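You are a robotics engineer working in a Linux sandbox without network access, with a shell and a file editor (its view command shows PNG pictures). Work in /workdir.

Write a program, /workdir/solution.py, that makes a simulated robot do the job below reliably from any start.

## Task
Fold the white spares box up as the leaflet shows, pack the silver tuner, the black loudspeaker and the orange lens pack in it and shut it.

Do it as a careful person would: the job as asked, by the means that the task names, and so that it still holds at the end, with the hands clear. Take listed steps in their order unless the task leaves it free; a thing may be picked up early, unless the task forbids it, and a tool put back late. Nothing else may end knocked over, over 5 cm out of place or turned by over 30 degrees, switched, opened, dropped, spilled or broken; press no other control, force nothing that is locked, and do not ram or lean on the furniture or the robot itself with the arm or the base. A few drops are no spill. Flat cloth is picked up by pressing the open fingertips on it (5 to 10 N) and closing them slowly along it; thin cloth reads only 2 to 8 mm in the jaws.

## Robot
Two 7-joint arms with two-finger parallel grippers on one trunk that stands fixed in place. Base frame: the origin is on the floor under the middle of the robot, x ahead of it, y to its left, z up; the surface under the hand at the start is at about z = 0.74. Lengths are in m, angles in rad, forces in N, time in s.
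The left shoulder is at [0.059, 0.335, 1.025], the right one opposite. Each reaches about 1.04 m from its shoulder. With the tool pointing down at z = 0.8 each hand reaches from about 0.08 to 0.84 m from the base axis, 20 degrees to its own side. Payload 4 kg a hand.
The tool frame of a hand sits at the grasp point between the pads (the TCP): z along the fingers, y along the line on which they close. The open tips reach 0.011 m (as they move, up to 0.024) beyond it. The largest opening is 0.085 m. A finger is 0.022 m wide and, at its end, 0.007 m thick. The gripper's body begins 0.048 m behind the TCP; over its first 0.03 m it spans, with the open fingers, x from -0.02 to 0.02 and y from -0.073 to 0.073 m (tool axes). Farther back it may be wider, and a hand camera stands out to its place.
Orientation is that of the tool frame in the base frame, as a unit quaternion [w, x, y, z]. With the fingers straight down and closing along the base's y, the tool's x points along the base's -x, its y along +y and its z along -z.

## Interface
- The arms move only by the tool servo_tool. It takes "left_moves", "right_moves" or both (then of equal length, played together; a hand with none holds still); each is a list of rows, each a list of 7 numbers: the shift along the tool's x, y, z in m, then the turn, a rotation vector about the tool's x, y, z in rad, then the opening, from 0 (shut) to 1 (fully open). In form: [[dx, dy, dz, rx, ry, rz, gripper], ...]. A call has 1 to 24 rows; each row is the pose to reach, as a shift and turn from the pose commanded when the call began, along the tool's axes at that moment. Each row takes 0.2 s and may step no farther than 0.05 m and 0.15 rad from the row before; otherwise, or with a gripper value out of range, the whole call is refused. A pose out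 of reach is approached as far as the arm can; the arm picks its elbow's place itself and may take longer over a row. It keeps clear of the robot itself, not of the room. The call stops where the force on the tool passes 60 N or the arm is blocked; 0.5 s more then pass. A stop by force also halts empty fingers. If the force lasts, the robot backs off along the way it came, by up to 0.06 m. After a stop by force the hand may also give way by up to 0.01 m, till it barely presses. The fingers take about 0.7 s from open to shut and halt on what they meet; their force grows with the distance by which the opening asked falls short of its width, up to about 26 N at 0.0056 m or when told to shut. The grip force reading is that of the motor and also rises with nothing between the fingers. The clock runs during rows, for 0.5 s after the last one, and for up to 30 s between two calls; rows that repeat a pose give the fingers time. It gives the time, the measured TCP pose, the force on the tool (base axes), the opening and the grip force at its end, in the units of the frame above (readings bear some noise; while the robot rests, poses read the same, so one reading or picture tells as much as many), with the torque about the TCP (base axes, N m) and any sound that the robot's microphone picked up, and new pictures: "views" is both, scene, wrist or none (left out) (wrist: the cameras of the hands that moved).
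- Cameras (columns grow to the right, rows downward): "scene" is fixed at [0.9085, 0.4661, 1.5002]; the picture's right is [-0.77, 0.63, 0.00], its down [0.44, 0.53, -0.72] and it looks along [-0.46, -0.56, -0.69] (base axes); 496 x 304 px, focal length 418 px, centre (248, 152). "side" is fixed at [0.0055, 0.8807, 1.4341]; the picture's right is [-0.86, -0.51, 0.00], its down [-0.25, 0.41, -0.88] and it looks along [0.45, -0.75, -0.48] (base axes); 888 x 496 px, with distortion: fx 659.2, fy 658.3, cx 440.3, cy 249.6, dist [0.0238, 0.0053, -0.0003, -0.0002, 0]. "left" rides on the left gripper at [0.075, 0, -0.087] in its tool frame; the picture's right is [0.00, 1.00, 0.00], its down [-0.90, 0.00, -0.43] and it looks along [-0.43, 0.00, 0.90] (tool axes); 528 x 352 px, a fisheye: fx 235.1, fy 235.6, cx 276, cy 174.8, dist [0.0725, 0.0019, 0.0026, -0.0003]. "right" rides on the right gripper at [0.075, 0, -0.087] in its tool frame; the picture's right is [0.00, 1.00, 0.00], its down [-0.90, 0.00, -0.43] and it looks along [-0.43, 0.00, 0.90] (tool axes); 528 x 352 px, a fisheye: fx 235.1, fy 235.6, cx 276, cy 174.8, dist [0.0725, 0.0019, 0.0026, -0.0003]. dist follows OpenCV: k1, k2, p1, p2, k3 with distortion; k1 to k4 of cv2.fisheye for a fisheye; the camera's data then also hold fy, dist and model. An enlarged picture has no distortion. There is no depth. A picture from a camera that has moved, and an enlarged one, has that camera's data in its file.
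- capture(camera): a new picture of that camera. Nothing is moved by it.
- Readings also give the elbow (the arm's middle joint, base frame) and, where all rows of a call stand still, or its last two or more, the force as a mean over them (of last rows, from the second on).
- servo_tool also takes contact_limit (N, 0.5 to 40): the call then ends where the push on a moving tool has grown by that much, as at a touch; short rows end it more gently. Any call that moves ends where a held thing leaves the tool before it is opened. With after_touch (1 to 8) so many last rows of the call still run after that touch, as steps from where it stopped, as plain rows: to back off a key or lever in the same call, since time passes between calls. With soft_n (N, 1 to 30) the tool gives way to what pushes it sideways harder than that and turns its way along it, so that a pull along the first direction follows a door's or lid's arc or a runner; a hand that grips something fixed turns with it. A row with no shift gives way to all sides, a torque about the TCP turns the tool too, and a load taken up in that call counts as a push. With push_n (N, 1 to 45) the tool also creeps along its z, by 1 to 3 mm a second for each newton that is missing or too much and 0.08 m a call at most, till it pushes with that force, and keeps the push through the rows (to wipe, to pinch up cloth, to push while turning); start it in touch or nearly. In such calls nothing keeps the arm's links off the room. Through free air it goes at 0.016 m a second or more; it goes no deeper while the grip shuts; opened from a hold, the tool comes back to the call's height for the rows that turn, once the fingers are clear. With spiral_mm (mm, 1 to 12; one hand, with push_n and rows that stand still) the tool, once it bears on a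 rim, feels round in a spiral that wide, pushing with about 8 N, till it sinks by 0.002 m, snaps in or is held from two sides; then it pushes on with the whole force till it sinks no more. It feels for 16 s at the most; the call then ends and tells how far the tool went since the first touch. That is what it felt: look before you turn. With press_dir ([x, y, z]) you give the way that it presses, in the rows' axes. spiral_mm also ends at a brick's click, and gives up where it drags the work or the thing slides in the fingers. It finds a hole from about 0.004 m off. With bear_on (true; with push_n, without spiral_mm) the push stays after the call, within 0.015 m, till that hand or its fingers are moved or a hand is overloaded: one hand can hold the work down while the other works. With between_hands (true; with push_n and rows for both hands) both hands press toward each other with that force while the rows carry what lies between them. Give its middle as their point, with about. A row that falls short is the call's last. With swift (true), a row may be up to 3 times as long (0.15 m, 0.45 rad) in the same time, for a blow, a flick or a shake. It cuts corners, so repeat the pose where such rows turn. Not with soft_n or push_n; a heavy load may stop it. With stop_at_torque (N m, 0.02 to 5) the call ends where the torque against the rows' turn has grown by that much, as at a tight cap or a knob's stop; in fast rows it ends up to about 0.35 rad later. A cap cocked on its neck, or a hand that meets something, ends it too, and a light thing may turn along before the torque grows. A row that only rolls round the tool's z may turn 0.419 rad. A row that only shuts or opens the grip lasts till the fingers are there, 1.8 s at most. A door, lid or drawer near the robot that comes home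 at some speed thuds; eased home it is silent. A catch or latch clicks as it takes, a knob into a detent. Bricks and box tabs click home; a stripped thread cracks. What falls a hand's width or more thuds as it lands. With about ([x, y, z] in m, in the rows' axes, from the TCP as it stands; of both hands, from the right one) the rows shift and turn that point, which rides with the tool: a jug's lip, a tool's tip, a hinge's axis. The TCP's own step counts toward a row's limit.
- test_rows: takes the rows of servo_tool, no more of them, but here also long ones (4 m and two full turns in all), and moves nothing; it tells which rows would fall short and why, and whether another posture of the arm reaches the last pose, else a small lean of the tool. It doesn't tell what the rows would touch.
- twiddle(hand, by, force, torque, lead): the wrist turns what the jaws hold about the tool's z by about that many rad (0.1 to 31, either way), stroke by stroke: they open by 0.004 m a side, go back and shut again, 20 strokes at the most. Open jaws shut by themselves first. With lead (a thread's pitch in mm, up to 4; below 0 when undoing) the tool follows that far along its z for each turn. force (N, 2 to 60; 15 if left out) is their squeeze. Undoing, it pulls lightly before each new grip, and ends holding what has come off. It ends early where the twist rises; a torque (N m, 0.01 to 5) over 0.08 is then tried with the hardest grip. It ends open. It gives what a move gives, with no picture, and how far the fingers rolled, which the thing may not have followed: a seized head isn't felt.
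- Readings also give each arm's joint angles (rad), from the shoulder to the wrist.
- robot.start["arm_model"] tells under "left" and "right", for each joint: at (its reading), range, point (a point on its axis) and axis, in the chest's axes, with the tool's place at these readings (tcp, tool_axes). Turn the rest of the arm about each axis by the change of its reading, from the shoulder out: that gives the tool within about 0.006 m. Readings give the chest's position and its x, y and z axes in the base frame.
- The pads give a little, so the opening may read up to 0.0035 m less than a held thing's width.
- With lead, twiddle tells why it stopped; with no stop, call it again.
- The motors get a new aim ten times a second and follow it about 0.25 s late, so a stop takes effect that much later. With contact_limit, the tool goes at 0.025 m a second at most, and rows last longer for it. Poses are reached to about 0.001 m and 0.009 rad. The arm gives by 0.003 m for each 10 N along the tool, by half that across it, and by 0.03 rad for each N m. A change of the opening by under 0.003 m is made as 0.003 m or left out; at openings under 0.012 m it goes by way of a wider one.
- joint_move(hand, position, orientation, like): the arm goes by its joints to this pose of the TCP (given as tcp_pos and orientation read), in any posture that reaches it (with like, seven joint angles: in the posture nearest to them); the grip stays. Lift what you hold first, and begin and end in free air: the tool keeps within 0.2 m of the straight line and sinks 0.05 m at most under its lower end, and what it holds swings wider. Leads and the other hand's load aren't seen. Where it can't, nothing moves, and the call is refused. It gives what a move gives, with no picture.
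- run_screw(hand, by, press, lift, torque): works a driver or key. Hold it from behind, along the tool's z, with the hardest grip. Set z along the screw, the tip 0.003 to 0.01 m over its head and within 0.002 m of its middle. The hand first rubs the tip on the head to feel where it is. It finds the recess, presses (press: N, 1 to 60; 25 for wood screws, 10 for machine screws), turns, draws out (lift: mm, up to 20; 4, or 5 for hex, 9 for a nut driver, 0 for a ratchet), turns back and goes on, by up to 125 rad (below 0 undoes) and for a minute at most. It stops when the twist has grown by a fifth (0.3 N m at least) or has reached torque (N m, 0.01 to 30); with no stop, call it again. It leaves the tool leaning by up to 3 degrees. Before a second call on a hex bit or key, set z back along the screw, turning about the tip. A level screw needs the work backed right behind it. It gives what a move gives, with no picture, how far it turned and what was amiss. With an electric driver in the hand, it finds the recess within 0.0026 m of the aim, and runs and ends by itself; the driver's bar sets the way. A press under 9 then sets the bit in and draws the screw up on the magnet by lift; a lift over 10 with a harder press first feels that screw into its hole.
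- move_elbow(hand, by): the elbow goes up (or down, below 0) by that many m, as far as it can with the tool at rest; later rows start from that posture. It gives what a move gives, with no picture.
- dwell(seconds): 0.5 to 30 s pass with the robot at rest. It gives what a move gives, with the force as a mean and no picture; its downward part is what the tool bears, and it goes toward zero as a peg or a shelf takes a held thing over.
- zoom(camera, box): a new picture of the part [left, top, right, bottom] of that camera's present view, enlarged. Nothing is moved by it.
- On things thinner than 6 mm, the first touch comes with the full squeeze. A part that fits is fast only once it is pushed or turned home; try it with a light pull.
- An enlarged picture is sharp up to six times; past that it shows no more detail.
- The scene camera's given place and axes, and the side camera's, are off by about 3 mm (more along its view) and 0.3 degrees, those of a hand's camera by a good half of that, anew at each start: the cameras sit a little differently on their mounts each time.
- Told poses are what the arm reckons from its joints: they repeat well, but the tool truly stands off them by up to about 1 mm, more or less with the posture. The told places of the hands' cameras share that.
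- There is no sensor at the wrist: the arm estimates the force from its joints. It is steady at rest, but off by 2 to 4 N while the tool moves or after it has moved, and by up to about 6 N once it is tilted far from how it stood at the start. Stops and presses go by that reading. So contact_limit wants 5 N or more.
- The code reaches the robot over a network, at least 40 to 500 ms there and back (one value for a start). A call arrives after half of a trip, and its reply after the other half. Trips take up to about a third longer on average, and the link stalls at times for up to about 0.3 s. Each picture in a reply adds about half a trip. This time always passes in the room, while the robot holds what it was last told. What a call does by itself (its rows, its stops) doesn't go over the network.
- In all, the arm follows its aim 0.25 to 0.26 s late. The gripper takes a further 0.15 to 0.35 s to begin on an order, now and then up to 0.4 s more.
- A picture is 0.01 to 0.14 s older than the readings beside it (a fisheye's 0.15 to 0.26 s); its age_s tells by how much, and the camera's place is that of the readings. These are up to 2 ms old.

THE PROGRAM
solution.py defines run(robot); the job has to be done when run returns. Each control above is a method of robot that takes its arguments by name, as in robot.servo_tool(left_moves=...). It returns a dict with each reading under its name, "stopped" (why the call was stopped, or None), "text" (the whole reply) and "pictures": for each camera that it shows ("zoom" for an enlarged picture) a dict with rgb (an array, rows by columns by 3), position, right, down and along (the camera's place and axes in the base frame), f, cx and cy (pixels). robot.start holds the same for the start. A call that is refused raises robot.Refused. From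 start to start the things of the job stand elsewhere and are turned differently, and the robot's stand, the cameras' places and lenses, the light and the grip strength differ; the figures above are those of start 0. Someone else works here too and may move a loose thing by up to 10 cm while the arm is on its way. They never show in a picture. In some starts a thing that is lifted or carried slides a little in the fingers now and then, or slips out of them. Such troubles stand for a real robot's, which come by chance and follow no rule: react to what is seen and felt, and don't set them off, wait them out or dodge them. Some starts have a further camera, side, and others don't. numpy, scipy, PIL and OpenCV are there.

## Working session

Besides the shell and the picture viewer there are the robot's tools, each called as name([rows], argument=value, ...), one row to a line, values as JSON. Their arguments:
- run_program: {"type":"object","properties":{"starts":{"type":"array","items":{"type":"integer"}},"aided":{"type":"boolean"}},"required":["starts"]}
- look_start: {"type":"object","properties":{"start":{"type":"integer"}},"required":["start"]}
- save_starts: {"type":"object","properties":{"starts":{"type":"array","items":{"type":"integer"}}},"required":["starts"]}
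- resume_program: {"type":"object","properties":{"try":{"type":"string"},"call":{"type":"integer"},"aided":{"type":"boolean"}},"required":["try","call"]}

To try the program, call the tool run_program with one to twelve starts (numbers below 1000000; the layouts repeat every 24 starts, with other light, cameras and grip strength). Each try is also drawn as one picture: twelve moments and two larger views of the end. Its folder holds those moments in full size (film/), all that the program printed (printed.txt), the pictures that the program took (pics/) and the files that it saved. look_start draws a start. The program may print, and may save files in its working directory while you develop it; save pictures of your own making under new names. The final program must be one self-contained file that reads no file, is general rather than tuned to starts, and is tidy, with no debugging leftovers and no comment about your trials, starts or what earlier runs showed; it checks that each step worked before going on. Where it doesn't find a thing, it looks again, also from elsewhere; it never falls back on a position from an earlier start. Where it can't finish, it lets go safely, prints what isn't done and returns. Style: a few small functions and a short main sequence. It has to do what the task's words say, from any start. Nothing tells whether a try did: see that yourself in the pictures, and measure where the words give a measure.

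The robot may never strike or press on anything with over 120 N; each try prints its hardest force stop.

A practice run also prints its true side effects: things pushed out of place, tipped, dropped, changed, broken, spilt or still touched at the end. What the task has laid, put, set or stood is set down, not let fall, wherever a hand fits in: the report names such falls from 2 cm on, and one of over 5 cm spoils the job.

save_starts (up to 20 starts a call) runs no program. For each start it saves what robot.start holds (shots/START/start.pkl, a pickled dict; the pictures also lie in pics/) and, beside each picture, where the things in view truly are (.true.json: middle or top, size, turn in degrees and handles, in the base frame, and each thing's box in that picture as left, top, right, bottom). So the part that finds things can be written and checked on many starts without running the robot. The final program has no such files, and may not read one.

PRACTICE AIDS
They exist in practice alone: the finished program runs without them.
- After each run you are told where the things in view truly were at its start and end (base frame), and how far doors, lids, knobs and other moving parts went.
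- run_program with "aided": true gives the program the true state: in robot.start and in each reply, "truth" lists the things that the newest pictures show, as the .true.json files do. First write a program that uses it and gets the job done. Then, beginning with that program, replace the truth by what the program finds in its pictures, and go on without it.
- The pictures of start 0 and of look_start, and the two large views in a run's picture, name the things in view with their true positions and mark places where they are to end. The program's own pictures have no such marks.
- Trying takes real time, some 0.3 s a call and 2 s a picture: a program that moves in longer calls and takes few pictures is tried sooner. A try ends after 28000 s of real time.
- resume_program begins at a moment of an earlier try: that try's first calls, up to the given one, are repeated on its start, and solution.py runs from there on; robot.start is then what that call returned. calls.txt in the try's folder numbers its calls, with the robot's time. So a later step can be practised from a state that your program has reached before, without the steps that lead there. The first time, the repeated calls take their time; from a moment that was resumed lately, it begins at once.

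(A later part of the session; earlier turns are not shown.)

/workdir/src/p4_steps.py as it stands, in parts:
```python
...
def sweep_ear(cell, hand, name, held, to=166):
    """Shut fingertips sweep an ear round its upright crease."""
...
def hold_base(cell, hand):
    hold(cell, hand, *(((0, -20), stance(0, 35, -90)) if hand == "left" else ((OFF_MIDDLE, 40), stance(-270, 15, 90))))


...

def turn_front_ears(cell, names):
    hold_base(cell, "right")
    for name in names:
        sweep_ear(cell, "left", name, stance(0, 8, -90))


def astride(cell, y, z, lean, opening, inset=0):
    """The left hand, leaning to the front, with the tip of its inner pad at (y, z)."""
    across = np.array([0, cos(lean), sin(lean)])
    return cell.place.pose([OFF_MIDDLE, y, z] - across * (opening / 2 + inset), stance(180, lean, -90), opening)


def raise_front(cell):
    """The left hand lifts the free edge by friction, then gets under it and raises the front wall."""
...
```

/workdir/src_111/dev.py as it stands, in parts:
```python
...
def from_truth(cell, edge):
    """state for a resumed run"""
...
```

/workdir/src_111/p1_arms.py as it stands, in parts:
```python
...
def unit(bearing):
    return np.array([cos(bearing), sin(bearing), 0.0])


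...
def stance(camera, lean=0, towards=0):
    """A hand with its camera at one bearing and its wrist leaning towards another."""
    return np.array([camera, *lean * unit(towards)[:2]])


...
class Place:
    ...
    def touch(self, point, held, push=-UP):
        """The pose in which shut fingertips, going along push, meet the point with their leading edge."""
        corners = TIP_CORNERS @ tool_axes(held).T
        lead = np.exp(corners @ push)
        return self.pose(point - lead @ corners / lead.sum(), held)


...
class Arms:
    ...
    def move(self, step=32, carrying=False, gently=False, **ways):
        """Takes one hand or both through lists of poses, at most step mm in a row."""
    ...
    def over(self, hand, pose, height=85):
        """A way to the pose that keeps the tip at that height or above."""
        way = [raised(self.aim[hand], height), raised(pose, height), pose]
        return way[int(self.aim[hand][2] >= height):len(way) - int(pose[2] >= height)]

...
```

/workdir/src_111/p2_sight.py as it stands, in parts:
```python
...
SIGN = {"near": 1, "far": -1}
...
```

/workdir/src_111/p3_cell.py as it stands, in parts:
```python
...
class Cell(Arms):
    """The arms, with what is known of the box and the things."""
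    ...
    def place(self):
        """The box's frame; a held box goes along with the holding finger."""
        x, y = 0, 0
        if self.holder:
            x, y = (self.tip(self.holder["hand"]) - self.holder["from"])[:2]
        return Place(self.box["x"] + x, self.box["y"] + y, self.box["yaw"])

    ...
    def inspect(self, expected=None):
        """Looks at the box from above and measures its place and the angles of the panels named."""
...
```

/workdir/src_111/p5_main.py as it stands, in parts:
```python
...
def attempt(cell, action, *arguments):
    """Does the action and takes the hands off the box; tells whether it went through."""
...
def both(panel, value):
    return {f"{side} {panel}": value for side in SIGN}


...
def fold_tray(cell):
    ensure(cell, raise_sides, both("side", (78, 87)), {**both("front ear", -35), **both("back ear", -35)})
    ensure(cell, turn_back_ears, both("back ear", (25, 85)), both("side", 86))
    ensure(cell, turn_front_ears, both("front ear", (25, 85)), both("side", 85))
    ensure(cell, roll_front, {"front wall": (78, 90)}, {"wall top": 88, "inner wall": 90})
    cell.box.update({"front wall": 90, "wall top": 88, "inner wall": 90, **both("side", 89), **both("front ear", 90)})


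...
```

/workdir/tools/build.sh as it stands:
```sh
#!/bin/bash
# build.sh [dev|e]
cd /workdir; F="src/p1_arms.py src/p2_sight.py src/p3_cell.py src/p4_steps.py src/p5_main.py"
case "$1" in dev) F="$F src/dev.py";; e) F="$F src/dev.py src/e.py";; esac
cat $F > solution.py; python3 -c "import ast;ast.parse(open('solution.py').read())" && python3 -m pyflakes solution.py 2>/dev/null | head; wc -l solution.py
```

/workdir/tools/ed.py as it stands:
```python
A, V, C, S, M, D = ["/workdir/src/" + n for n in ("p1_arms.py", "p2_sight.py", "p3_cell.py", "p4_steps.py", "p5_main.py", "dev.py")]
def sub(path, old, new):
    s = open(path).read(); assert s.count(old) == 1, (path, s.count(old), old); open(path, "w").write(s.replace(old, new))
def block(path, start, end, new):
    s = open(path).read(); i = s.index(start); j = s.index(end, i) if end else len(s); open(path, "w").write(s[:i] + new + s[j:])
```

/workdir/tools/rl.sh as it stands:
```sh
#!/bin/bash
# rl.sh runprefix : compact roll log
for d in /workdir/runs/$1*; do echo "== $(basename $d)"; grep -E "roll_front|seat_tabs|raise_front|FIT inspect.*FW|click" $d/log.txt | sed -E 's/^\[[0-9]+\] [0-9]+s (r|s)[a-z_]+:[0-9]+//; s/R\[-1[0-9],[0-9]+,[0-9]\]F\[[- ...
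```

resume_program(try="105_start38", call=93, aided=true)

```text
start 38: the program ran to its end; ended at 253 s after 36 calls; force stops 0; side effects: none; picture: runs/113_start38/film.png
truly, at the start (base frame, m): white spares box middle [0.6, -0.157, 0.741], turned -178.0 degrees; silver tuner middle [0.685, 0.132, 0.748], turned -36.0 degrees; white spares box inside top [0.6, -0.159, 0.743], turned -178.0 degrees; black loudspeaker middle [0.603, 0.225, 0.749], turned 48.0 degrees; orange lens pack middle [0.852, 0.101, 0.75], turned 76.0 degrees; white spares box right back ear middle [0.492, -0.266, 0.741], turned to 0.0 degrees (shut 90.0, open 0.0); white spares box right side middle [0.489, -0.16, 0.741], turned to 0.0 degrees (shut 90.0, open 0.0); white spares box back wall middle [0.603, -0.263, 0.741], turned to -0.0 degrees (shut 90.0, open 0.0); white spares box right lid wing middle [0.505, -0.37, 0.741], turned to 0.0 degrees (shut 90.0, open 0.0); white spares box inner wall middle [0.595, 0.004, 0.741], turned to 0.0 degrees (shut 90.0, open 0.0); white spares box right front ear middle [0.486, -0.053, 0.741], turned to -0.0 degrees (shut 90.0, open 0.0); white spares box lid middle [0.606, -0.364, 0.741], turned to 0.0 degrees (shut 90.0, open 0.0); white spares box wall top middle [0.596, -0.023, 0.741], turned to -0.0 degrees (shut 90.0, open 0.0); white spares box front wall middle [0.597, -0.051, 0.741], turned to -0.0 degrees (shut 90.0, open 0.0); white spares box left back ear middle [0.714, -0.26, 0.741], turned to 0.0 degrees (shut 90.0, open 0.0); white spares box left side middle [0.711, -0.154, 0.741], turned to 0.0 degrees (shut 90.0, open 0.0)
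truly, at the end (base frame, m): white spares box middle [0.557, -0.132, 0.742], turned -179.0 degrees; silver tuner middle [0.685, 0.132, 0.748], turned -36.0 degrees; white spares box inside top [0.557, -0.133, 0.743], turned -179.0 degrees; black loudspeaker middle [0.603, 0.225, 0.749], turned 48.0 degrees; orange lens pack middle [0.852, 0.101, 0.75], turned 76.0 degrees; white spares box right back ear middle [0.499, -0.213, 0.766], turned to 85.5 degrees (shut 90.0, open 0.0); white spares box right side middle [0.47, -0.133, 0.766], turned to 89.2 degrees (shut 90.0, open 0.0); white spares box wall top middle [0.556, -0.053, 0.791], turned to 89.1 degrees (shut 90.0, open 0.0); white spares box front wall middle [0.556, -0.05, 0.766], turned to 89.4 degrees (shut 90.0, open 0.0); white spares box inner wall middle [0.556, -0.057, 0.766], turned to 90.1 degrees (shut 90.0, open 0.0); white spares box back wall middle [0.558, -0.238, 0.742], turned to -0.1 degrees (shut 90.0, open 0.0); white spares box right front ear middle [0.498, -0.054, 0.766], turned to 89.6 degrees (shut 90.0, open 0.0); white spares box left front ear middle [0.613, -0.052, 0.766], turned to 89.6 degrees (shut 90.0, open 0.0); white spares box right lid wing middle [0.459, -0.343, 0.742], turned to 0.0 degrees (shut 90.0, open 0.0); white spares box left back ear middle [0.617, -0.21, 0.766], turned to 88.6 degrees (shut 90.0, open 0.0); white spares box lid middle [0.56, -0.339, 0.741], turned to 0.1 degrees (shut 90.0, open 0.0)
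truly, parts that move: white spares box right back ear turns from 90 (shut) to 0 (open) degrees: 0 at the start, -78.1 to 165.8 on the way, 85.5 at the end; white spares box right side turns from 90 (shut) to 0 (open) degrees: 0 at the start, -0.1 to 160.9 on the way, 89.2 at the end; white spares box back wall turns from 90 (shut) to 0 (open) degrees: -0 at the start, -1.6 to 1.4 on the way, -0.1 at the end; white spares box right lid wing turns from 90 (shut) to 0 (open) degrees: 0 at the start, 0 to 0 on the way, 0 at the end; white spares box inner wall turns from 90 (shut) to 0 (open) degrees: 0 at the start, 0 to 125.2 on the way, 90.1 at the end; white spares box right front ear turns from 90 (shut) to 0 (open) degrees: -0 at the start, -78.2 to 165.5 on the way, 89.6 at the end; white spares box lid turns from 90 (shut) to 0 (open) degrees: 0 at the start, -0.6 to 0.1 on the way, 0.1 at the end; white spares box wall top turns from 90 (shut) to 0 (open) degrees: -0 at the start, -0 to 90.6 on the way, 89.1 at the end
```

resume_program(try="105_start42", call=94, aided=true)

```text
start 42: the program ran to its end; ended at 275 s after 58 calls; force stops 1, the hardest at 60 N; side effects: none; picture: runs/114_start42/film.png
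truly, at the start (base frame, m): white spares box middle [0.563, -0.049, 0.741], turned 168.0 degrees; silver tuner middle [0.52, 0.269, 0.748], turned 164.0 degrees; white spares box inside top [0.563, -0.05, 0.743], turned 168.0 degrees; black loudspeaker middle [0.679, 0.177, 0.749], turned -99.0 degrees; orange lens pack middle [0.458, 0.176, 0.75], turned 43.0 degrees; black panel frame middle [0.516, 0.465, 0.744], turned -90.0 degrees; white spares box right back ear middle [0.433, -0.129, 0.741], turned to 0.0 degrees (shut 90.0, open 0.0); white spares box right side middle [0.455, -0.025, 0.741], turned to 0.0 degrees (shut 90.0, open 0.0); white spares box back wall middle [0.541, -0.153, 0.741], turned to -0.0 degrees (shut 90.0, open 0.0); white spares box right lid wing middle [0.42, -0.233, 0.741], turned to 0.0 degrees (shut 90.0, open 0.0); white spares box lid middle [0.52, -0.251, 0.741], turned to 0.0 degrees (shut 90.0, open 0.0); small diffuser middle [0.696, 0.455, 0.761], turned -90.0 degrees; white spares box right front ear middle [0.477, 0.08, 0.741], turned to -0.0 degrees (shut 90.0, open 0.0); white spares box inner wall middle [0.597, 0.109, 0.741], turned to 0.0 degrees (shut 90.0, open 0.0); white spares box left back ear middle [0.65, -0.175, 0.741], turned to 0.0 degrees (shut 90.0, open 0.0); white spares box front wall middle [0.586, 0.055, 0.741], turned to -0.0 degrees (shut 90.0, open 0.0)
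truly, at the end (base frame, m): white spares box middle [0.56, -0.144, 0.742], turned 179.0 degrees; silver tuner middle [0.52, 0.269, 0.748], turned 164.0 degrees; white spares box inside top [0.56, -0.145, 0.743], turned 179.0 degrees; black loudspeaker middle [0.679, 0.177, 0.749], turned -99.0 degrees; orange lens pack middle [0.458, 0.176, 0.75], turned 43.0 degrees; white spares box right back ear middle [0.499, -0.223, 0.766], turned to 85.4 degrees (shut 90.0, open 0.0); white spares box right side middle [0.473, -0.142, 0.766], turned to 89.2 degrees (shut 90.0, open 0.0); white spares box wall top middle [0.562, -0.065, 0.791], turned to 88.9 degrees (shut 90.0, open 0.0); white spares box front wall middle [0.562, -0.062, 0.766], turned to 89.4 degrees (shut 90.0, open 0.0); white spares box back wall middle [0.557, -0.25, 0.742], turned to -0.1 degrees (shut 90.0, open 0.0); white spares box inner wall middle [0.561, -0.069, 0.767], turned to 90.3 degrees (shut 90.0, open 0.0); white spares box right lid wing middle [0.454, -0.352, 0.742], turned to 0.0 degrees (shut 90.0, open 0.0); white spares box right front ear middle [0.504, -0.064, 0.766], turned to 89.6 degrees (shut 90.0, open 0.0); white spares box left front ear middle [0.619, -0.066, 0.766], turned to 89.6 degrees (shut 90.0, open 0.0); white spares box left back ear middle [0.617, -0.225, 0.766], turned to 85.8 degrees (shut 90.0, open 0.0); white spares box lid middle [0.555, -0.351, 0.741], turned to 0.1 degrees (shut 90.0, open 0.0)
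truly, parts that move: white spares box right back ear turns from 90 (shut) to 0 (open) degrees: 0 at the start, -75.8 to 166.8 on the way, 85.4 at the end; white spares box right side turns from 90 (shut) to 0 (open) degrees: 0 at the start, 0 to 160.8 on the way, 89.2 at the end; white spares box back wall turns from 90 (shut) to 0 (open) degrees: -0 at the start, -1.9 to 0.7 on the way, -0.1 at the end; white spares box right lid wing turns from 90 (shut) to 0 (open) degrees: 0 at the start, 0 to 0 on the way, 0 at the end; white spares box lid turns from 90 (shut) to 0 (open) degrees: 0 at the start, -0.8 to 0.1 on the way, 0.1 at the end; white spares box right front ear turns from 90 (shut) to 0 (open) degrees: -0 at the start, -75.8 to 167.7 on the way, 89.6 at the end; white spares box inner wall turns from 90 (shut) to 0 (open) degrees: 0 at the start, 0 to 126.4 on the way, 90.3 at the end; white spares box left back ear turns from 90 (shut) to 0 (open) degrees: 0 at the start, -78.9 to 167.9 on the way, 85.8 at the end
roll_front: the inner wall has jammed between the jaws
```

resume_program(try="105_start44", call=122, aided=true)

```text
start 44: the program ran to its end; ended at 309 s after 58 calls; force stops 0; side effects: none; picture: runs/115_start44/film.png
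truly, at the start (base frame, m): white spares box middle [0.559, -0.072, 0.741], turned -149.0 degrees; silver tuner middle [0.473, 0.208, 0.748], turned -174.0 degrees; white spares box inside top [0.56, -0.073, 0.743], turned -149.0 degrees; black loudspeaker middle [0.587, 0.264, 0.749], turned -128.0 degrees; orange lens pack middle [0.696, 0.1, 0.75], turned 27.0 degrees; white spares box right back ear middle [0.52, -0.22, 0.741], turned to 0.0 degrees (shut 90.0, open 0.0); white spares box right side middle [0.464, -0.13, 0.741], turned to 0.0 degrees (shut 90.0, open 0.0); white spares box back wall middle [0.615, -0.163, 0.741], turned to -0.0 degrees (shut 90.0, open 0.0); white spares box right lid wing middle [0.583, -0.304, 0.741], turned to 0.0 degrees (shut 90.0, open 0.0); white spares box right front ear middle [0.408, -0.038, 0.741], turned to -0.0 degrees (shut 90.0, open 0.0); white spares box inner wall middle [0.475, 0.066, 0.741], turned to 0.0 degrees (shut 90.0, open 0.0); white spares box lid middle [0.667, -0.249, 0.741], turned to 0.0 degrees (shut 90.0, open 0.0); white spares box front wall middle [0.504, 0.019, 0.741], turned to -0.0 degrees (shut 90.0, open 0.0); black panel frame middle [0.516, 0.465, 0.744], turned -90.0 degrees; white spares box wall top middle [0.489, 0.042, 0.741], turned to -0.0 degrees (shut 90.0, open 0.0); white spares box left front ear middle [0.598, 0.078, 0.741], turned to -0.0 degrees (shut 90.0, open 0.0)
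truly, at the end (base frame, m): white spares box middle [0.558, -0.141, 0.742], turned -179.0 degrees; silver tuner middle [0.473, 0.208, 0.748], turned -174.0 degrees; white spares box inside top [0.558, -0.143, 0.743], turned -179.0 degrees; black loudspeaker middle [0.587, 0.264, 0.749], turned -128.0 degrees; orange lens pack middle [0.696, 0.1, 0.75], turned 27.0 degrees; white spares box right back ear middle [0.5, -0.224, 0.766], turned to 83.4 degrees (shut 90.0, open 0.0); white spares box right side middle [0.471, -0.143, 0.766], turned to 89.3 degrees (shut 90.0, open 0.0); white spares box wall top middle [0.556, -0.063, 0.791], turned to 89.5 degrees (shut 90.0, open 0.0); white spares box front wall middle [0.556, -0.059, 0.766], turned to 89.4 degrees (shut 90.0, open 0.0); white spares box back wall middle [0.56, -0.247, 0.742], turned to -0.0 degrees (shut 90.0, open 0.0); white spares box inner wall middle [0.556, -0.066, 0.766], turned to 89.6 degrees (shut 90.0, open 0.0); white spares box right front ear middle [0.498, -0.064, 0.766], turned to 89.6 degrees (shut 90.0, open 0.0); white spares box right lid wing middle [0.461, -0.354, 0.742], turned to 0.0 degrees (shut 90.0, open 0.0); white spares box left front ear middle [0.614, -0.062, 0.766], turned to 89.6 degrees (shut 90.0, open 0.0); white spares box left back ear middle [0.618, -0.219, 0.766], turned to 87.9 degrees (shut 90.0, open 0.0); white spares box lid middle [0.562, -0.348, 0.741], turned to 0.0 degrees (shut 90.0, open 0.0)
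truly, parts that move: white spares box right back ear turns from 90 (shut) to 0 (open) degrees: 0 at the start, -74.3 to 162.8 on the way, 83.4 at the end; white spares box right side turns from 90 (shut) to 0 (open) degrees: 0 at the start, 0 to 159.9 on the way, 89.3 at the end; white spares box back wall turns from 90 (shut) to 0 (open) degrees: -0 at the start, -2.5 to 0.3 on the way, -0 at the end; white spares box right lid wing turns from 90 (shut) to 0 (open) degrees: 0 at the start, 0 to 0 on the way, 0 at the end; white spares box right front ear turns from 90 (shut) to 0 (open) degrees: -0 at the start, -74.3 to 166 on the way, 89.6 at the end; white spares box inner wall turns from 90 (shut) to 0 (open) degrees: 0 at the start, 0 to 124.6 on the way, 89.6 at the end; white spares box lid turns from 90 (shut) to 0 (open) degrees: 0 at the start, -1.2 to 0 on the way, 0 at the end; white spares box front wall turns from 90 (shut) to 0 (open) degrees: -0 at the start, -0 to 93.2 on the way, 89.4 at the end
roll_front: the inner wall has jammed between the jaws
```

resume_program(try="111_start41", call=115, aided=true)

```text
start 41: the program ran to its end; ended at 220 s after 13 calls; force stops 0; side effects: none; picture: runs/116_start41/film.png
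truly, at the start (base frame, m): white spares box middle [0.603, -0.179, 0.741], turned -142.0 degrees; silver tuner middle [0.774, -0.064, 0.748], turned 39.0 degrees; white spares box inside top [0.604, -0.18, 0.743], turned -142.0 degrees; black loudspeaker middle [0.656, 0.114, 0.749], turned 104.0 degrees; orange lens pack middle [0.865, 0.106, 0.75], turned -131.0 degrees; white spares box right side middle [0.516, -0.248, 0.741], turned to 0.0 degrees (shut 90.0, open 0.0); white spares box right front ear middle [0.45, -0.163, 0.741], turned to -0.0 degrees (shut 90.0, open 0.0); white spares box right back ear middle [0.582, -0.33, 0.741], turned to 0.0 degrees (shut 90.0, open 0.0); white spares box front wall middle [0.537, -0.095, 0.741], turned to -0.0 degrees (shut 90.0, open 0.0); white spares box back wall middle [0.669, -0.262, 0.741], turned to -0.0 degrees (shut 90.0, open 0.0); white spares box wall top middle [0.52, -0.073, 0.741], turned to -0.0 degrees (shut 90.0, open 0.0); black panel frame middle [0.566, 0.365, 0.744], turned -90.0 degrees; white spares box inner wall middle [0.503, -0.052, 0.741], turned to 0.0 degrees (shut 90.0, open 0.0); white spares box left front ear middle [0.624, -0.025, 0.741], turned to -0.0 degrees (shut 90.0, open 0.0); white spares box right lid wing middle [0.655, -0.406, 0.741], turned to 0.0 degrees (shut 90.0, open 0.0); white spares box left side middle [0.69, -0.11, 0.741], turned to 0.0 degrees (shut 90.0, open 0.0)
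truly, at the end (base frame, m): white spares box middle [0.543, -0.133, 0.741], turned -180.0 degrees; silver tuner middle [0.774, -0.064, 0.748], turned 39.0 degrees; white spares box inside top [0.543, -0.135, 0.743], turned -180.0 degrees; black loudspeaker middle [0.656, 0.114, 0.749], turned 104.0 degrees; orange lens pack middle [0.865, 0.106, 0.75], turned -131.0 degrees; white spares box right back ear middle [0.484, -0.213, 0.767], turned to 86.3 degrees (shut 90.0, open 0.0); white spares box inner wall middle [0.542, 0.029, 0.742], turned to -0.0 degrees (shut 90.0, open 0.0); white spares box right side middle [0.456, -0.134, 0.766], turned to 87.8 degrees (shut 90.0, open 0.0); white spares box wall top middle [0.542, 0.001, 0.742], turned to -0.0 degrees (shut 90.0, open 0.0); white spares box back wall middle [0.544, -0.239, 0.742], turned to 0.1 degrees (shut 90.0, open 0.0); white spares box front wall middle [0.542, -0.027, 0.742], turned to 0.1 degrees (shut 90.0, open 0.0); white spares box left back ear middle [0.607, -0.21, 0.77], turned to 90.3 degrees (shut 90.0, open 0.0); white spares box left front ear middle [0.604, -0.053, 0.77], turned to 87.4 degrees (shut 90.0, open 0.0); white spares box right lid wing middle [0.444, -0.344, 0.742], turned to 0.0 degrees (shut 90.0, open 0.0); white spares box right front ear middle [0.484, -0.054, 0.767], turned to 87.3 degrees (shut 90.0, open 0.0); white spares box lid middle [0.545, -0.34, 0.742], turned to -0.1 degrees (shut 90.0, open 0.0)
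truly, parts that move: white spares box right side turns from 90 (shut) to 0 (open) degrees: 0 at the start, -0.1 to 160.6 on the way, 87.8 at the end; white spares box right front ear turns from 90 (shut) to 0 (open) degrees: -0 at the start, -77.4 to 168.2 on the way, 87.3 at the end; white spares box right back ear turns from 90 (shut) to 0 (open) degrees: 0 at the start, -77.4 to 168 on the way, 86.3 at the end; white spares box front wall turns from 90 (shut) to 0 (open) degrees: -0 at the start, -0 to 0.2 on the way, 0.1 at the end; white spares box back wall turns from 90 (shut) to 0 (open) degrees: -0 at the start, -0.3 to 0.2 on the way, 0.1 at the end; white spares box wall top turns from 90 (shut) to 0 (open) degrees: -0 at the start, -0 to -0 on the way, -0 at the end; white spares box inner wall turns from 90 (shut) to 0 (open) degrees: 0 at the start, 0 to 0 on the way, -0 at the end; white spares box left front ear turns from 90 (shut) to 0 (open) degrees: -0 at the start, -78.4 to 169.3 on the way, 87.4 at the end
roll_front: the box has been moved
roll_front: the box has been moved
```

```bash
cd /workdir; for r in 113 114 115 116; do sh tools/rl.sh $r | sed -n '1p;6,19p;/FIT/p'; done
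```

```text
== 113_start38
: L[-15,-76,58]F[-1,-2,3]w53  IW=35 WT=18 FW=92 NFE=106 FFE=97 
: L[-15,-64,51]F[-1,-3,7]w55  IW=45 WT=25 NFE=114 FFE=100 
: L[-16,-61,43]F[0,1,12]w56g5  IW=67 WT=20 NFE=111 
: L[-16,-62,40]F[2,-2,18]w52g12  IW=81 WT=18 NFE=103 FFE=98 FS=80 
: L[-14,-66,24]F[-3,0,5]w36  IW=110 WT=21 FW=90 NFE=91 FFE=91 FS=84 
: L[-14,-67,22]F[1,1,11]w32g10  IW=114 WT=25 
: L[-15,-68,16]F[1,-2,13]w30g6  IW=116 WT=31 
: L[-15,-68,5]F[-1,0,6]w30g4  IW=118 NS=86 FS=86 
: L[-15,-69,3]F[-2,1,1]w28g4  IW=121 
: L[-14,-70,3]F[-3,2,-3]w27g6  IW=124 
: L[-13,-71,3]F[-3,2,-6]w26g10  
: L[-13,-73,5]F[-2,4,-7]w22g11 box[1,-1,2]y0t1 WT=38 
: L[-12,-77,4]F[-1,5,-6]w17g7  WT=49 
: L[-12,-79,4]F[1,3,-3]w12g10  WT=56 
[36] FIT inspect:553 q0.64 at 558.1,-135.2,180.8 err 1.3,-3.5,0.0 FW 81(89) WT 50(89) IW 33(90) 
== 114_start42
: L[-16,-76,57]F[0,0,2]w53  IW=36 WT=17 FW=93 NFE=104 FFE=112 
: L[-16,-64,50]F[2,1,6]w54  IW=47 WT=24 NFE=107 FFE=118 
: L[-17,-62,44]F[2,0,14]w54g7  IW=56 WT=29 FFE=115 
: L[-17,-63,44]F[8,-5,22]w49g14  IW=68 NS=80 WT=23 FFE=111 
: L[-16,-63,45]F[9,-4,30]w45g26  IW=73 WT=21 
: L[-17,-65,46]F[13,-5,41]w39g34  IW=78 WT=19 FFE=109 
: L[-17,-64,44]F[13,-5,48]w42g36  IW=86 NS=82 WT=13 NFE=104 
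: L[-20,-74,18]F[1,-6,20]w38g15  WT=19 FW=90 NFE=91 FFE=93 FS=84 
: L[-20,-75,16]F[-1,-5,16]w37g15  IW=91 FFE=90 
: L[-20,-75,16]F[-2,-2,10]w37g14  FFE=93 
: L[-20,-76,15]F[-5,1,6]w37g12  IW=93 
: L[-20,-78,15]F[-6,2,3]w36g11  IW=96 FFE=90 
: L[-20,-79,15]F[-6,3,4]w36g17  IW=99 FW=88 NFE=89 
: L[-20,-79,15]F[-5,4,6]w36g17  WT=17 
[30] FIT inspect:553 q0.63 at 560.6,-143.6,179.2 err 2.2,-4.5,0.2 FW 30(52) WT 44(12) IW 44(57) 
[58] FIT inspect:553 q0.58 at 560.2,-149.7,179.2 err 0.4,-6.0,0.6 FW 80(89) WT 46(89) IW 31(90) 
== 115_start44
: L[-15,-76,57]F[-1,-6,3]w53  IW=34 WT=16 FW=93 NFE=109 FFE=109 
: L[-15,-64,51]F[0,-3,6]w54  IW=41 WT=25 
: L[-15,-62,42]F[1,-5,14]w55g6  IW=43 WT=43 NFE=113 FFE=114 
: L[-15,-63,43]F[6,-9,23]w49g13  IW=48 WT=41 
: L[-15,-63,44]F[7,-7,29]w45g26  IW=54 WT=38 
: L[-15,-65,45]F[11,-9,38]w39g33  IW=57 NS=83 FS=83 
: L[-15,-64,43]F[13,-9,46]w42g34  IW=67 WT=30 NFE=111 FFE=112 
: L[-18,-73,13]F[1,-10,16]w41g17  IW=70 WT=38 FW=90 NFE=92 FFE=92 FS=84 
: L[-18,-73,13]F[-1,-8,11]w41g17  
: L[-18,-73,13]F[-3,-3,7]w41g16  
: L[-18,-74,13]F[-2,-2,5]w40g12  IW=73 
: L[-17,-78,14]F[-3,-1,2]w38g12  IW=82 WT=33 
: L[-17,-79,14]F[-3,-1,4]w38g12  IW=83 FW=88 NFE=89 
: L[-17,-80,14]F[-2,-1,7]w38g12  
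[30] FIT inspect:553 q0.69 at 554.8,-141.3,181.5 err -0.8,-3.7,0.5 FW 33(48) WT 32(19) IW 45(46) 
[58] FIT inspect:553 q0.62 at 556.0,-144.3,181.5 err -1.6,-2.9,0.4 FW 85(89) WT 56(90) IW 63(90) 
== 116_start41
[8] FIT inspect:553 q0.50 at 543.1,-131.1,180.0 err -0.3,1.8,-0.5 FW 0(0) WT 0(-0) IW 0(-0) 
[13] FIT inspect:553 q0.52 at 542.6,-132.3,180.5 err -0.8,0.5,0.0 FW 0(0) WT 0(-0) IW 0(-0) 
```

```bash
cd /workdir; cut -c1-260 runs/116_start41/log.txt | head -20; ls runs/116_start41; grep -E "FIT" runs/111_start41/log.txt | sed -n 12,22p | cut -c1-150
```

```text
resumed {'base': 0, 'front wall': 0, 'wall top': 0, 'inner wall': 0, 'back wall': 0, 'lid': 0, 'flap': 0, 'near side': 88, 'near front ear': 87, 'near back ear': 86, 'near wing': 0, 'far side': 88, 'far front ear': 87, 'far back ear': 90, 'far wing': 0, 'x': 5
[4] 206s hold:805: L[-1,-271,149]F[0,0,-1]w0 R[-15,30,77]F[1,1,-2]w0 box[2,-1,1]y-1t0 NBE=86 NS=88 FBE=90 NFE=87 FFE=87 FS=81 
[5] FIT confirm:564 q0.14 at 540.6,-156.3,180.5 err -2.8,-23.5,-0.0 
[6] 208s let_go:678: L[-1,-271,150]F[0,0,-1]w0 R[-16,31,90]F[1,2,-2]w0 box[2,-1,1]y-1t0 
[7] 211s inspect:549: L[0,-271,150]F[0,0,-1]w0 R[86,90,199]F[0,1,-1]w0 box[2,-1,1]y-1t0 
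[8] FIT inspect:553 q0.50 at 543.1,-131.1,180.0 err -0.3,1.8,-0.5 FW 0(0) WT 0(-0) IW 0(-0) 
[9] 215s hold:805: L[1,-266,151]F[0,0,-1]w0 R[-15,30,77]F[0,0,-1]w0 box[0,2,1]y-0t0 
[10] FIT confirm:564 q0.15 at 542.6,-144.1,180.0 err -0.8,-11.3,-0.5 
[11] 216s let_go:678: L[1,-266,151]F[0,1,0]w0 R[-16,30,90]F[1,0,-2]w0 box[0,2,1]y-0t0 
[12] 220s inspect:549: L[0,-270,150]F[0,1,0]w0 R[85,91,200]F[0,0,-2]w0 box[0,2,1]y-0t0 
[13] FIT inspect:553 q0.52 at 542.6,-132.3,180.5 err -0.8,0.5,0.0 FW 0(0) WT 0(-0) IW 0(-0) 
calls.txt
film
film.png
fit005.png
fit008.png
fit010.png
fit013.png
log.txt
photo005.pkl
photo008.pkl
photo010.pkl
photo013.pkl
pics
printed.txt
solution.py
[91] FIT confirm:564 q0.76 at 544.6,-134.7,180.4 err 0.0,-1.3,0.0 
[102] FIT inspect:553 q0.76 at 544.1,-132.9,180.4 err 0.5,-0.3,0.1 NBE 85(86) FBE 91(90) NS 90(86) FS 81 
[104] FIT confirm:564 q0.75 at 541.6,-131.4,180.4 err -2.0,1.2,0.0 
[115] FIT inspect:553 q0.76 at 544.5,-133.0,180.2 err 1.1,-0.2,-0.3 NFE 49(87) FFE 85(87) NS 88(88) FS 80 
[117] FIT confirm:564 q0.74 at 541.0,-132.0,180.2 err -2.4,0.8,-0.3 
[147] FIT inspect:553 q0.63 at 541.0,-132.7,181.4 err -4.2,-1.4,1.4 FW 88(89) WT 32(94) IW 30(86) 
[149] FIT confirm:564 q0.61 at 543.0,-131.7,181.4 err -2.2,-0.3,1.6 
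[155] FIT inspect:553 q0.72 at 554.8,-26.2,180.0 err 1.1,1.2,-0.4 
[157] FIT confirm:564 q0.71 at 554.8,-27.2,180.0 err 1.1,0.2,-0.3 
[167] FIT inspect:553 q0.71 at 553.5,-25.2,180.6 err -0.1,0.2,0.2 BW 25(25) 
[171] FIT confirm:564 q0.68 at 553.5,-25.2,180.6 err -0.3,0.2,0.4 
```

View /workdir/runs/116_start41/fit008.png

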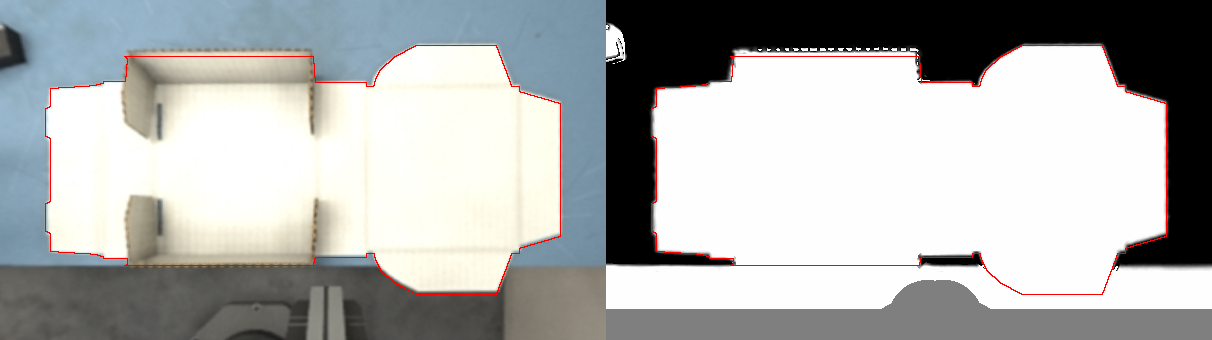

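View /workdir/runs/116_start41/fit010.png

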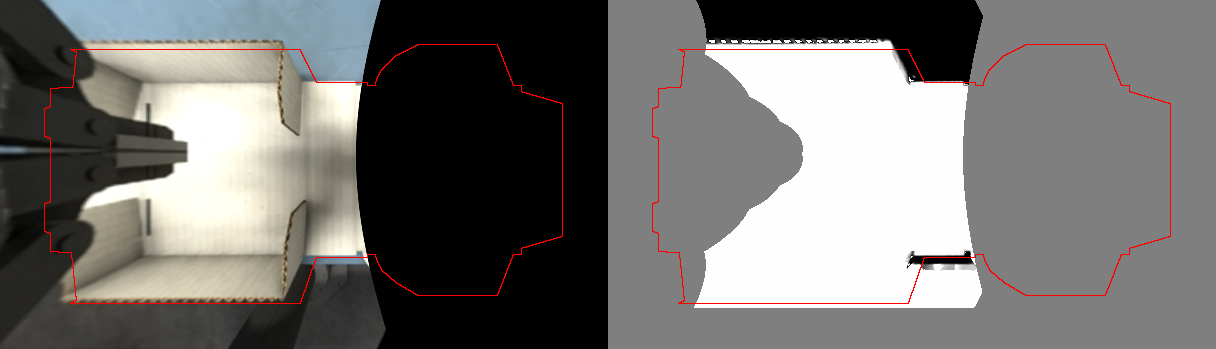

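```bash
cd /workdir
python3 - <<'EOF'
import sys; sys.path.insert(0,'tools')
from ed import *
block(S,"def turn_front_ears","def astride",'''def turn_front_ears(cell, names):
    """Sweeping an ear bends its side outwards, so the side is then pushed upright again."""
    held = stance(0, 8, -90)
    hold_base(cell, "right")
    for name in names:
        sweep_ear(cell, "left", name, held)
        out = SIGN[name.split()[0]] * unit(0)
        outside, upright = (cell.place.touch(out * x + [0, -40, 40], held, -out) for x in (110, 85))
        cell.move(left=cell.over("left", outside) + [upright] * 2)
        cell.move(left=[outside])


''')
sub(M,'both("front ear", (25, 85)), both("side", 85))','both("front ear", (25, 85)), both("side", 89))')
EOF
grep -E "FIT inspect.* NBE [-0-9()]+ FBE [-0-9()]+ NS" runs/105_start44/log.txt runs/105_start42/log.txt runs/111_start43/log.txt | cut -c1-90
cat > src/e.py <<'EOF'
def run(robot):
    cell = Cell(robot); from_truth(cell, 400)
    cell.box["x"] += 1.2; cell.box["y"] -= 1.5
    attempt(cell, turn_front_ears, ["near front ear", "far front ear"])
    cell.inspect({**both("front ear", 85), **both("side", 89)})
    for _ in range(2):
        attempt(cell, roll_front, None)
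        cell.inspect({"front wall": 90, "wall top": 88, "inner wall": 90})
        if cell.box["front wall"] > 78: break
EOF
sh tools/build.sh e
```

```text
runs/105_start44/log.txt:[109] FIT inspect:544 q0.71 at 558.0,-130.3,181.8 err 2.6,-0.6,0.
runs/105_start42/log.txt:[81] FIT inspect:544 q0.74 at 560.0,-138.3,179.5 err 0.8,-2.0,0.3
runs/111_start43/log.txt:[69] FIT inspect:553 q0.74 at 609.0,-236.3,181.6 err 0.9,-1.9,0.1
1343 solution.py
```

resume_program(try="105_start44", call=109, aided=true)

```text
start 44: the program ran to its end; ended at 272 s after 53 calls; force stops 0; side effects: none; picture: runs/117_start44/film.png
truly, at the start (base frame, m): white spares box middle [0.559, -0.072, 0.741], turned -149.0 degrees; silver tuner middle [0.473, 0.208, 0.748], turned -174.0 degrees; white spares box inside top [0.56, -0.073, 0.743], turned -149.0 degrees; black loudspeaker middle [0.587, 0.264, 0.749], turned -128.0 degrees; orange lens pack middle [0.696, 0.1, 0.75], turned 27.0 degrees; white spares box right back ear middle [0.52, -0.22, 0.741], turned to 0.0 degrees (shut 90.0, open 0.0); white spares box right side middle [0.464, -0.13, 0.741], turned to 0.0 degrees (shut 90.0, open 0.0); white spares box back wall middle [0.615, -0.163, 0.741], turned to -0.0 degrees (shut 90.0, open 0.0); white spares box right lid wing middle [0.583, -0.304, 0.741], turned to 0.0 degrees (shut 90.0, open 0.0); white spares box right front ear middle [0.408, -0.038, 0.741], turned to -0.0 degrees (shut 90.0, open 0.0); white spares box inner wall middle [0.475, 0.066, 0.741], turned to 0.0 degrees (shut 90.0, open 0.0); white spares box lid middle [0.667, -0.249, 0.741], turned to 0.0 degrees (shut 90.0, open 0.0); white spares box front wall middle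 [0.504, 0.019, 0.741], turned to -0.0 degrees (shut 90.0, open 0.0); black panel frame middle [0.516, 0.465, 0.744], turned -90.0 degrees; white spares box wall top middle [0.489, 0.042, 0.741], turned to -0.0 degrees (shut 90.0, open 0.0); white spares box left front ear middle [0.598, 0.078, 0.741], turned to -0.0 degrees (shut 90.0, open 0.0)
truly, at the end (base frame, m): white spares box middle [0.554, -0.136, 0.742], turned -179.0 degrees; silver tuner middle [0.473, 0.208, 0.748], turned -174.0 degrees; white spares box inside top [0.554, -0.138, 0.743], turned -179.0 degrees; black loudspeaker middle [0.587, 0.264, 0.749], turned -128.0 degrees; orange lens pack middle [0.696, 0.1, 0.75], turned 27.0 degrees; white spares box right back ear middle [0.496, -0.219, 0.766], turned to 83.4 degrees (shut 90.0, open 0.0); white spares box right side middle [0.467, -0.138, 0.766], turned to 89.3 degrees (shut 90.0, open 0.0); white spares box wall top middle [0.552, -0.058, 0.791], turned to 89.7 degrees (shut 90.0, open 0.0); white spares box front wall middle [0.552, -0.054, 0.766], turned to 89.4 degrees (shut 90.0, open 0.0); white spares box back wall middle [0.556, -0.242, 0.742], turned to -0.1 degrees (shut 90.0, open 0.0); white spares box inner wall middle [0.552, -0.061, 0.766], turned to 89.4 degrees (shut 90.0, open 0.0); white spares box right lid wing middle [0.457, -0.349, 0.742], turned to 0.0 degrees (shut 90.0, open 0.0); white spares box right front ear middle [0.494, -0.059, 0.766], turned to 89.6 degrees (shut 90.0, open 0.0); white spares box left front ear middle [0.609, -0.056, 0.766], turned to 89.6 degrees (shut 90.0, open 0.0); white spares box left back ear middle [0.615, -0.214, 0.766], turned to 87.9 degrees (shut 90.0, open 0.0); white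 spares box lid middle [0.558, -0.343, 0.741], turned to 0.1 degrees (shut 90.0, open 0.0)
truly, parts that move: white spares box right back ear turns from 90 (shut) to 0 (open) degrees: 0 at the start, -74.3 to 162.8 on the way, 83.4 at the end; white spares box right side turns from 90 (shut) to 0 (open) degrees: 0 at the start, 0 to 159.9 on the way, 89.3 at the end; white spares box back wall turns from 90 (shut) to 0 (open) degrees: -0 at the start, -1.6 to 1.1 on the way, -0.1 at the end; white spares box right lid wing turns from 90 (shut) to 0 (open) degrees: 0 at the start, 0 to 0 on the way, 0 at the end; white spares box right front ear turns from 90 (shut) to 0 (open) degrees: -0 at the start, -74.3 to 168 on the way, 89.6 at the end; white spares box inner wall turns from 90 (shut) to 0 (open) degrees: 0 at the start, 0 to 128.4 on the way, 89.4 at the end; white spares box lid turns from 90 (shut) to 0 (open) degrees: 0 at the start, -0.6 to 0.1 on the way, 0.1 at the end; white spares box front wall turns from 90 (shut) to 0 (open) degrees: -0 at the start, -0.1 to 90.6 on the way, 89.4 at the end
```

resume_program(try="105_start42", call=81, aided=true)

```text
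start 42: the program ran to its end; ended at 243 s after 54 calls; force stops 1, the hardest at 60 N; side effects: none; picture: runs/118_start42/film.png
truly, at the start (base frame, m): white spares box middle [0.563, -0.049, 0.741], turned 168.0 degrees; silver tuner middle [0.52, 0.269, 0.748], turned 164.0 degrees; white spares box inside top [0.563, -0.05, 0.743], turned 168.0 degrees; black loudspeaker middle [0.679, 0.177, 0.749], turned -99.0 degrees; orange lens pack middle [0.458, 0.176, 0.75], turned 43.0 degrees; black panel frame middle [0.516, 0.465, 0.744], turned -90.0 degrees; white spares box right back ear middle [0.433, -0.129, 0.741], turned to 0.0 degrees (shut 90.0, open 0.0); white spares box right side middle [0.455, -0.025, 0.741], turned to 0.0 degrees (shut 90.0, open 0.0); white spares box back wall middle [0.541, -0.153, 0.741], turned to -0.0 degrees (shut 90.0, open 0.0); white spares box right lid wing middle [0.42, -0.233, 0.741], turned to 0.0 degrees (shut 90.0, open 0.0); white spares box lid middle [0.52, -0.251, 0.741], turned to 0.0 degrees (shut 90.0, open 0.0); small diffuser middle [0.696, 0.455, 0.761], turned -90.0 degrees; white spares box right front ear middle [0.477, 0.08, 0.741], turned to -0.0 degrees (shut 90.0, open 0.0); white spares box inner wall middle [0.597, 0.109, 0.741], turned to 0.0 degrees (shut 90.0, open 0.0); white spares box left back ear middle [0.65, -0.175, 0.741], turned to 0.0 degrees (shut 90.0, open 0.0); white spares box front wall middle [0.586, 0.055, 0.741], turned to -0.0 degrees (shut 90.0, open 0.0)
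truly, at the end (base frame, m): white spares box middle [0.56, -0.14, 0.742], turned 179.0 degrees; silver tuner middle [0.52, 0.269, 0.748], turned 164.0 degrees; white spares box inside top [0.56, -0.142, 0.743], turned 179.0 degrees; black loudspeaker middle [0.679, 0.177, 0.749], turned -99.0 degrees; orange lens pack middle [0.458, 0.176, 0.75], turned 43.0 degrees; white spares box right back ear middle [0.499, -0.22, 0.766], turned to 85.4 degrees (shut 90.0, open 0.0); white spares box right side middle [0.473, -0.139, 0.766], turned to 89.3 degrees (shut 90.0, open 0.0); white spares box wall top middle [0.561, -0.062, 0.791], turned to 89.6 degrees (shut 90.0, open 0.0); white spares box front wall middle [0.561, -0.058, 0.766], turned to 89.4 degrees (shut 90.0, open 0.0); white spares box back wall middle [0.558, -0.246, 0.742], turned to -0.1 degrees (shut 90.0, open 0.0); white spares box inner wall middle [0.561, -0.066, 0.766], turned to 89.6 degrees (shut 90.0, open 0.0); white spares box right lid wing middle [0.456, -0.349, 0.742], turned to 0.0 degrees (shut 90.0, open 0.0); white spares box left front ear middle [0.619, -0.063, 0.766], turned to 89.6 degrees (shut 90.0, open 0.0); white spares box right front ear middle [0.504, -0.061, 0.766], turned to 89.6 degrees (shut 90.0, open 0.0); white spares box left back ear middle [0.618, -0.221, 0.766], turned to 85.9 degrees (shut 90.0, open 0.0); white spares box lid middle [0.557, -0.347, 0.741], turned to 0.1 degrees (shut 90.0, open 0.0)
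truly, parts that move: white spares box right back ear turns from 90 (shut) to 0 (open) degrees: 0 at the start, -75.8 to 166.8 on the way, 85.4 at the end; white spares box right side turns from 90 (shut) to 0 (open) degrees: 0 at the start, 0 to 160.8 on the way, 89.3 at the end; white spares box back wall turns from 90 (shut) to 0 (open) degrees: -0 at the start, -1.8 to 0.3 on the way, -0.1 at the end; white spares box right lid wing turns from 90 (shut) to 0 (open) degrees: 0 at the start, 0 to 0 on the way, 0 at the end; white spares box lid turns from 90 (shut) to 0 (open) degrees: 0 at the start, -0.7 to 0.1 on the way, 0.1 at the end; white spares box right front ear turns from 90 (shut) to 0 (open) degrees: -0 at the start, -75.8 to 166 on the way, 89.6 at the end; white spares box inner wall turns from 90 (shut) to 0 (open) degrees: 0 at the start, 0 to 126 on the way, 89.6 at the end; white spares box left back ear turns from 90 (shut) to 0 (open) degrees: 0 at the start, -78.9 to 167.9 on the way, 85.9 at the end
```

```bash
cd /workdir; for r in 117 118; do grep -E "turn_front|sweep_ear|FIT inspect.*NS" runs/$r*/log.txt | cut -c1-150; sh tools/rl.sh $r | sed -n '1p;6,19p;/FIT/p'; done
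```

```text
[8] 180s sweep_ear:799: L[135,-71,10]F[1,-1,0]w0 R[-14,31,5]F[0,0,31]w0 box[2,-1,1]y-0t0 
[9] 184s sweep_ear:800: L[68,-44,10]F[-1,-3,1]w0 R[-14,31,5]F[0,0,31]w0 box[2,-1,1]y-0t0 NS=81 NFE=168 
[10] 186s sweep_ear:801: L[46,-90,80]F[1,-2,0]w0 R[-14,31,5]F[0,0,30]w0 box[2,-1,1]y-0t0 NFE=86 
[11] 188s turn_front_ears:834: L[99,-40,40]F[3,-2,0]w0 R[-14,31,5]F[0,0,30]w0 box[1,-1,1]y-0t0 NS=92 
[12] 189s turn_front_ears:835: L[120,-40,41]F[0,-3,1]w0 R[-14,31,5]F[0,0,30]w0 box[1,-1,1]y-0t0 NS=86 
[13] 192s sweep_ear:799: L[-135,-72,10]F[-1,-1,1]w0 R[-14,31,5]F[0,0,30]w0 box[1,-1,1]y-0t0 
[14] 196s sweep_ear:800: L[-66,-44,10]F[1,-2,1]w0 R[-14,31,5]F[0,0,30]w0 box[1,-1,1]y-0t0 FFE=169 
[15] 199s sweep_ear:801: L[-46,-90,80]F[-1,1,1]w0 R[-14,31,5]F[0,0,31]w0 box[1,-1,1]y-0t0 FFE=88 
[16] 202s turn_front_ears:834: L[-97,-39,40]F[1,-2,-1]w0 R[-14,31,5]F[0,0,31]w0 box[1,-1,1]y-0t0 FS=92 
[17] 203s turn_front_ears:835: L[-122,-39,41]F[-1,-2,1]w0 R[-14,31,5]F[0,0,30]w0 box[1,-1,1]y-0t0 FS=89 
[20] FIT inspect:553 q0.77 at 553.2,-133.8,181.5 err -1.2,-2.4,0.4 NFE 73(86) FFE 81(88) NS 83(86) FS 88 
== 117_start44
: L[-16,-76,57]F[-1,-5,4]w53  IW=45 WT=15 FW=90 NFE=90 FFE=90 
: L[-16,-65,50]F[2,-8,6]w54  IW=56 WT=19 
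: L[-16,-64,39]F[3,-7,8]w55g3  IW=80 WT=21 NFE=92 FFE=93 
: L[-15,-64,29]F[3,-2,6]w44  IW=99 WT=17 NFE=90 FFE=90 
: L[-15,-67,23]F[1,-2,3]w37  IW=116 
: L[-16,-71,19]F[2,-4,5]w28g4  IW=128 
: L[-17,-71,14]F[3,-3,7]w28g5  WT=22 
: L[-17,-71,5]F[-1,-4,6]w28g4  
: L[-17,-71,5]F[-3,-2,2]w28g8  
: L[-16,-72,5]F[-3,-1,-3]w26g10  WT=26 
: L[-15,-74,7]F[0,0,-8]w23g7 box[1,-2,2]y-1t1 WT=33 
: L[-16,-78,11]F[2,-2,-2]w17g3 box[0,-2,3]y-1t1 IW=124 WT=46 
: L[-17,-80,12]F[-1,-3,2]w15g9  WT=51 
: L[-17,-81,11]F[-1,-5,5]w11g22  WT=57 
[53] FIT inspect:553 q0.72 at 552.4,-140.0,181.5 err -1.2,-3.9,0.4 FW 84(89) WT 68(90) IW 57(89) 
[8] 147s sweep_ear:799: L[136,-71,10]F[1,3,0]w0 R[-15,30,5]F[1,1,32]w0 box[1,-2,1]y-0t0 
[9] 150s sweep_ear:800: L[68,-43,11]F[-1,0,1]w0 R[-15,30,5]F[1,1,32]w0 box[1,-2,1]y-0t0 NS=76 NFE=166 
[10] 153s sweep_ear:801: L[46,-90,80]F[0,2,-1]w0 R[-15,30,5]F[1,1,32]w0 box[1,-2,1]y-0t0 NFE=86 
[11] 155s turn_front_ears:834: L[99,-39,40]F[5,1,2]w0 R[-15,30,5]F[0,1,32]w0 box[2,-2,1]y-0t0 NS=92 
[12] 156s turn_front_ears:835: L[121,-40,40]F[1,1,0]w0 R[-15,30,5]F[1,1,31]w0 box[2,-2,1]y-0t0 NS=82 
[13] 160s sweep_ear:799: L[-135,-70,10]F[-1,1,-1]w0 R[-15,30,5]F[1,1,32]w0 box[2,-2,1]y-0t0 
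[14] 164s sweep_ear:800: L[-67,-44,10]F[1,0,0]w0 R[-15,30,5]F[0,1,32]w0 box[2,-2,1]y-0t0 FFE=171 
[15] 166s sweep_ear:801: L[-46,-91,80]F[0,1,0]w0 R[-15,30,5]F[1,1,32]w0 box[2,-2,1]y-0t0 FFE=91 
[16] 169s turn_front_ears:834: L[-96,-40,40]F[-1,2,0]w0 R[-15,30,5]F[1,1,32]w0 box[2,-2,1]y-0t0 FS=92 
[17] 170s turn_front_ears:835: L[-121,-39,40]F[1,3,-2]w0 R[-15,30,5]F[1,1,32]w0 box[2,-2,1]y-0t0 FS=87 
[20] FIT inspect:553 q0.64 at 561.1,-138.9,179.2 err 2.3,-1.9,-0.1 NFE 55(86) FFE 82(91) NS 78(82) FS 84 
== 118_start42
: L[-15,-76,57]F[-2,0,4]w53  IW=41 WT=17 FW=91 NFE=92 FFE=96 
: L[-15,-64,50]F[1,-4,6]w52g4  IW=54 WT=24 FFE=101 
: L[-15,-63,40]F[1,-3,10]w55g3  IW=62 WT=34 NFE=95 FFE=107 
: L[-15,-65,36]F[3,-3,13]w47g5  IW=88 WT=26 NFE=93 FFE=99 
: L[-15,-67,34]F[6,-5,17]w37g14  IW=99 FFE=96 
: L[-16,-70,31]F[5,-5,20]w28g8  IW=104 NS=84 WT=30 FFE=94 
: L[-18,-70,23]F[2,-4,17]w28g8  IW=109 WT=35 FFE=92 
: L[-18,-71,13]F[1,-3,12]w28g6  IW=113 NS=86 WT=40 NFE=91 
: L[-18,-72,11]F[-1,0,7]w26g4  IW=116 FFE=90 
: L[-16,-73,9]F[-1,1,1]w24  IW=123 WT=35 
: L[-16,-76,9]F[-1,-1,-2]w17g24  IW=126 WT=42 
: L[-17,-78,14]F[0,2,2]w19  IW=123 
: L[-17,-80,13]F[-1,2,2]w14g7  NS=88 WT=53 
: L[-17,-82,12]F[0,1,5]w12g19  IW=121 WT=58 
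[54] FIT inspect:553 q0.59 at 562.3,-146.2,179.2 err 2.2,-5.9,0.0 FW 80(89) WT 59(90) IW 33(90) 
```

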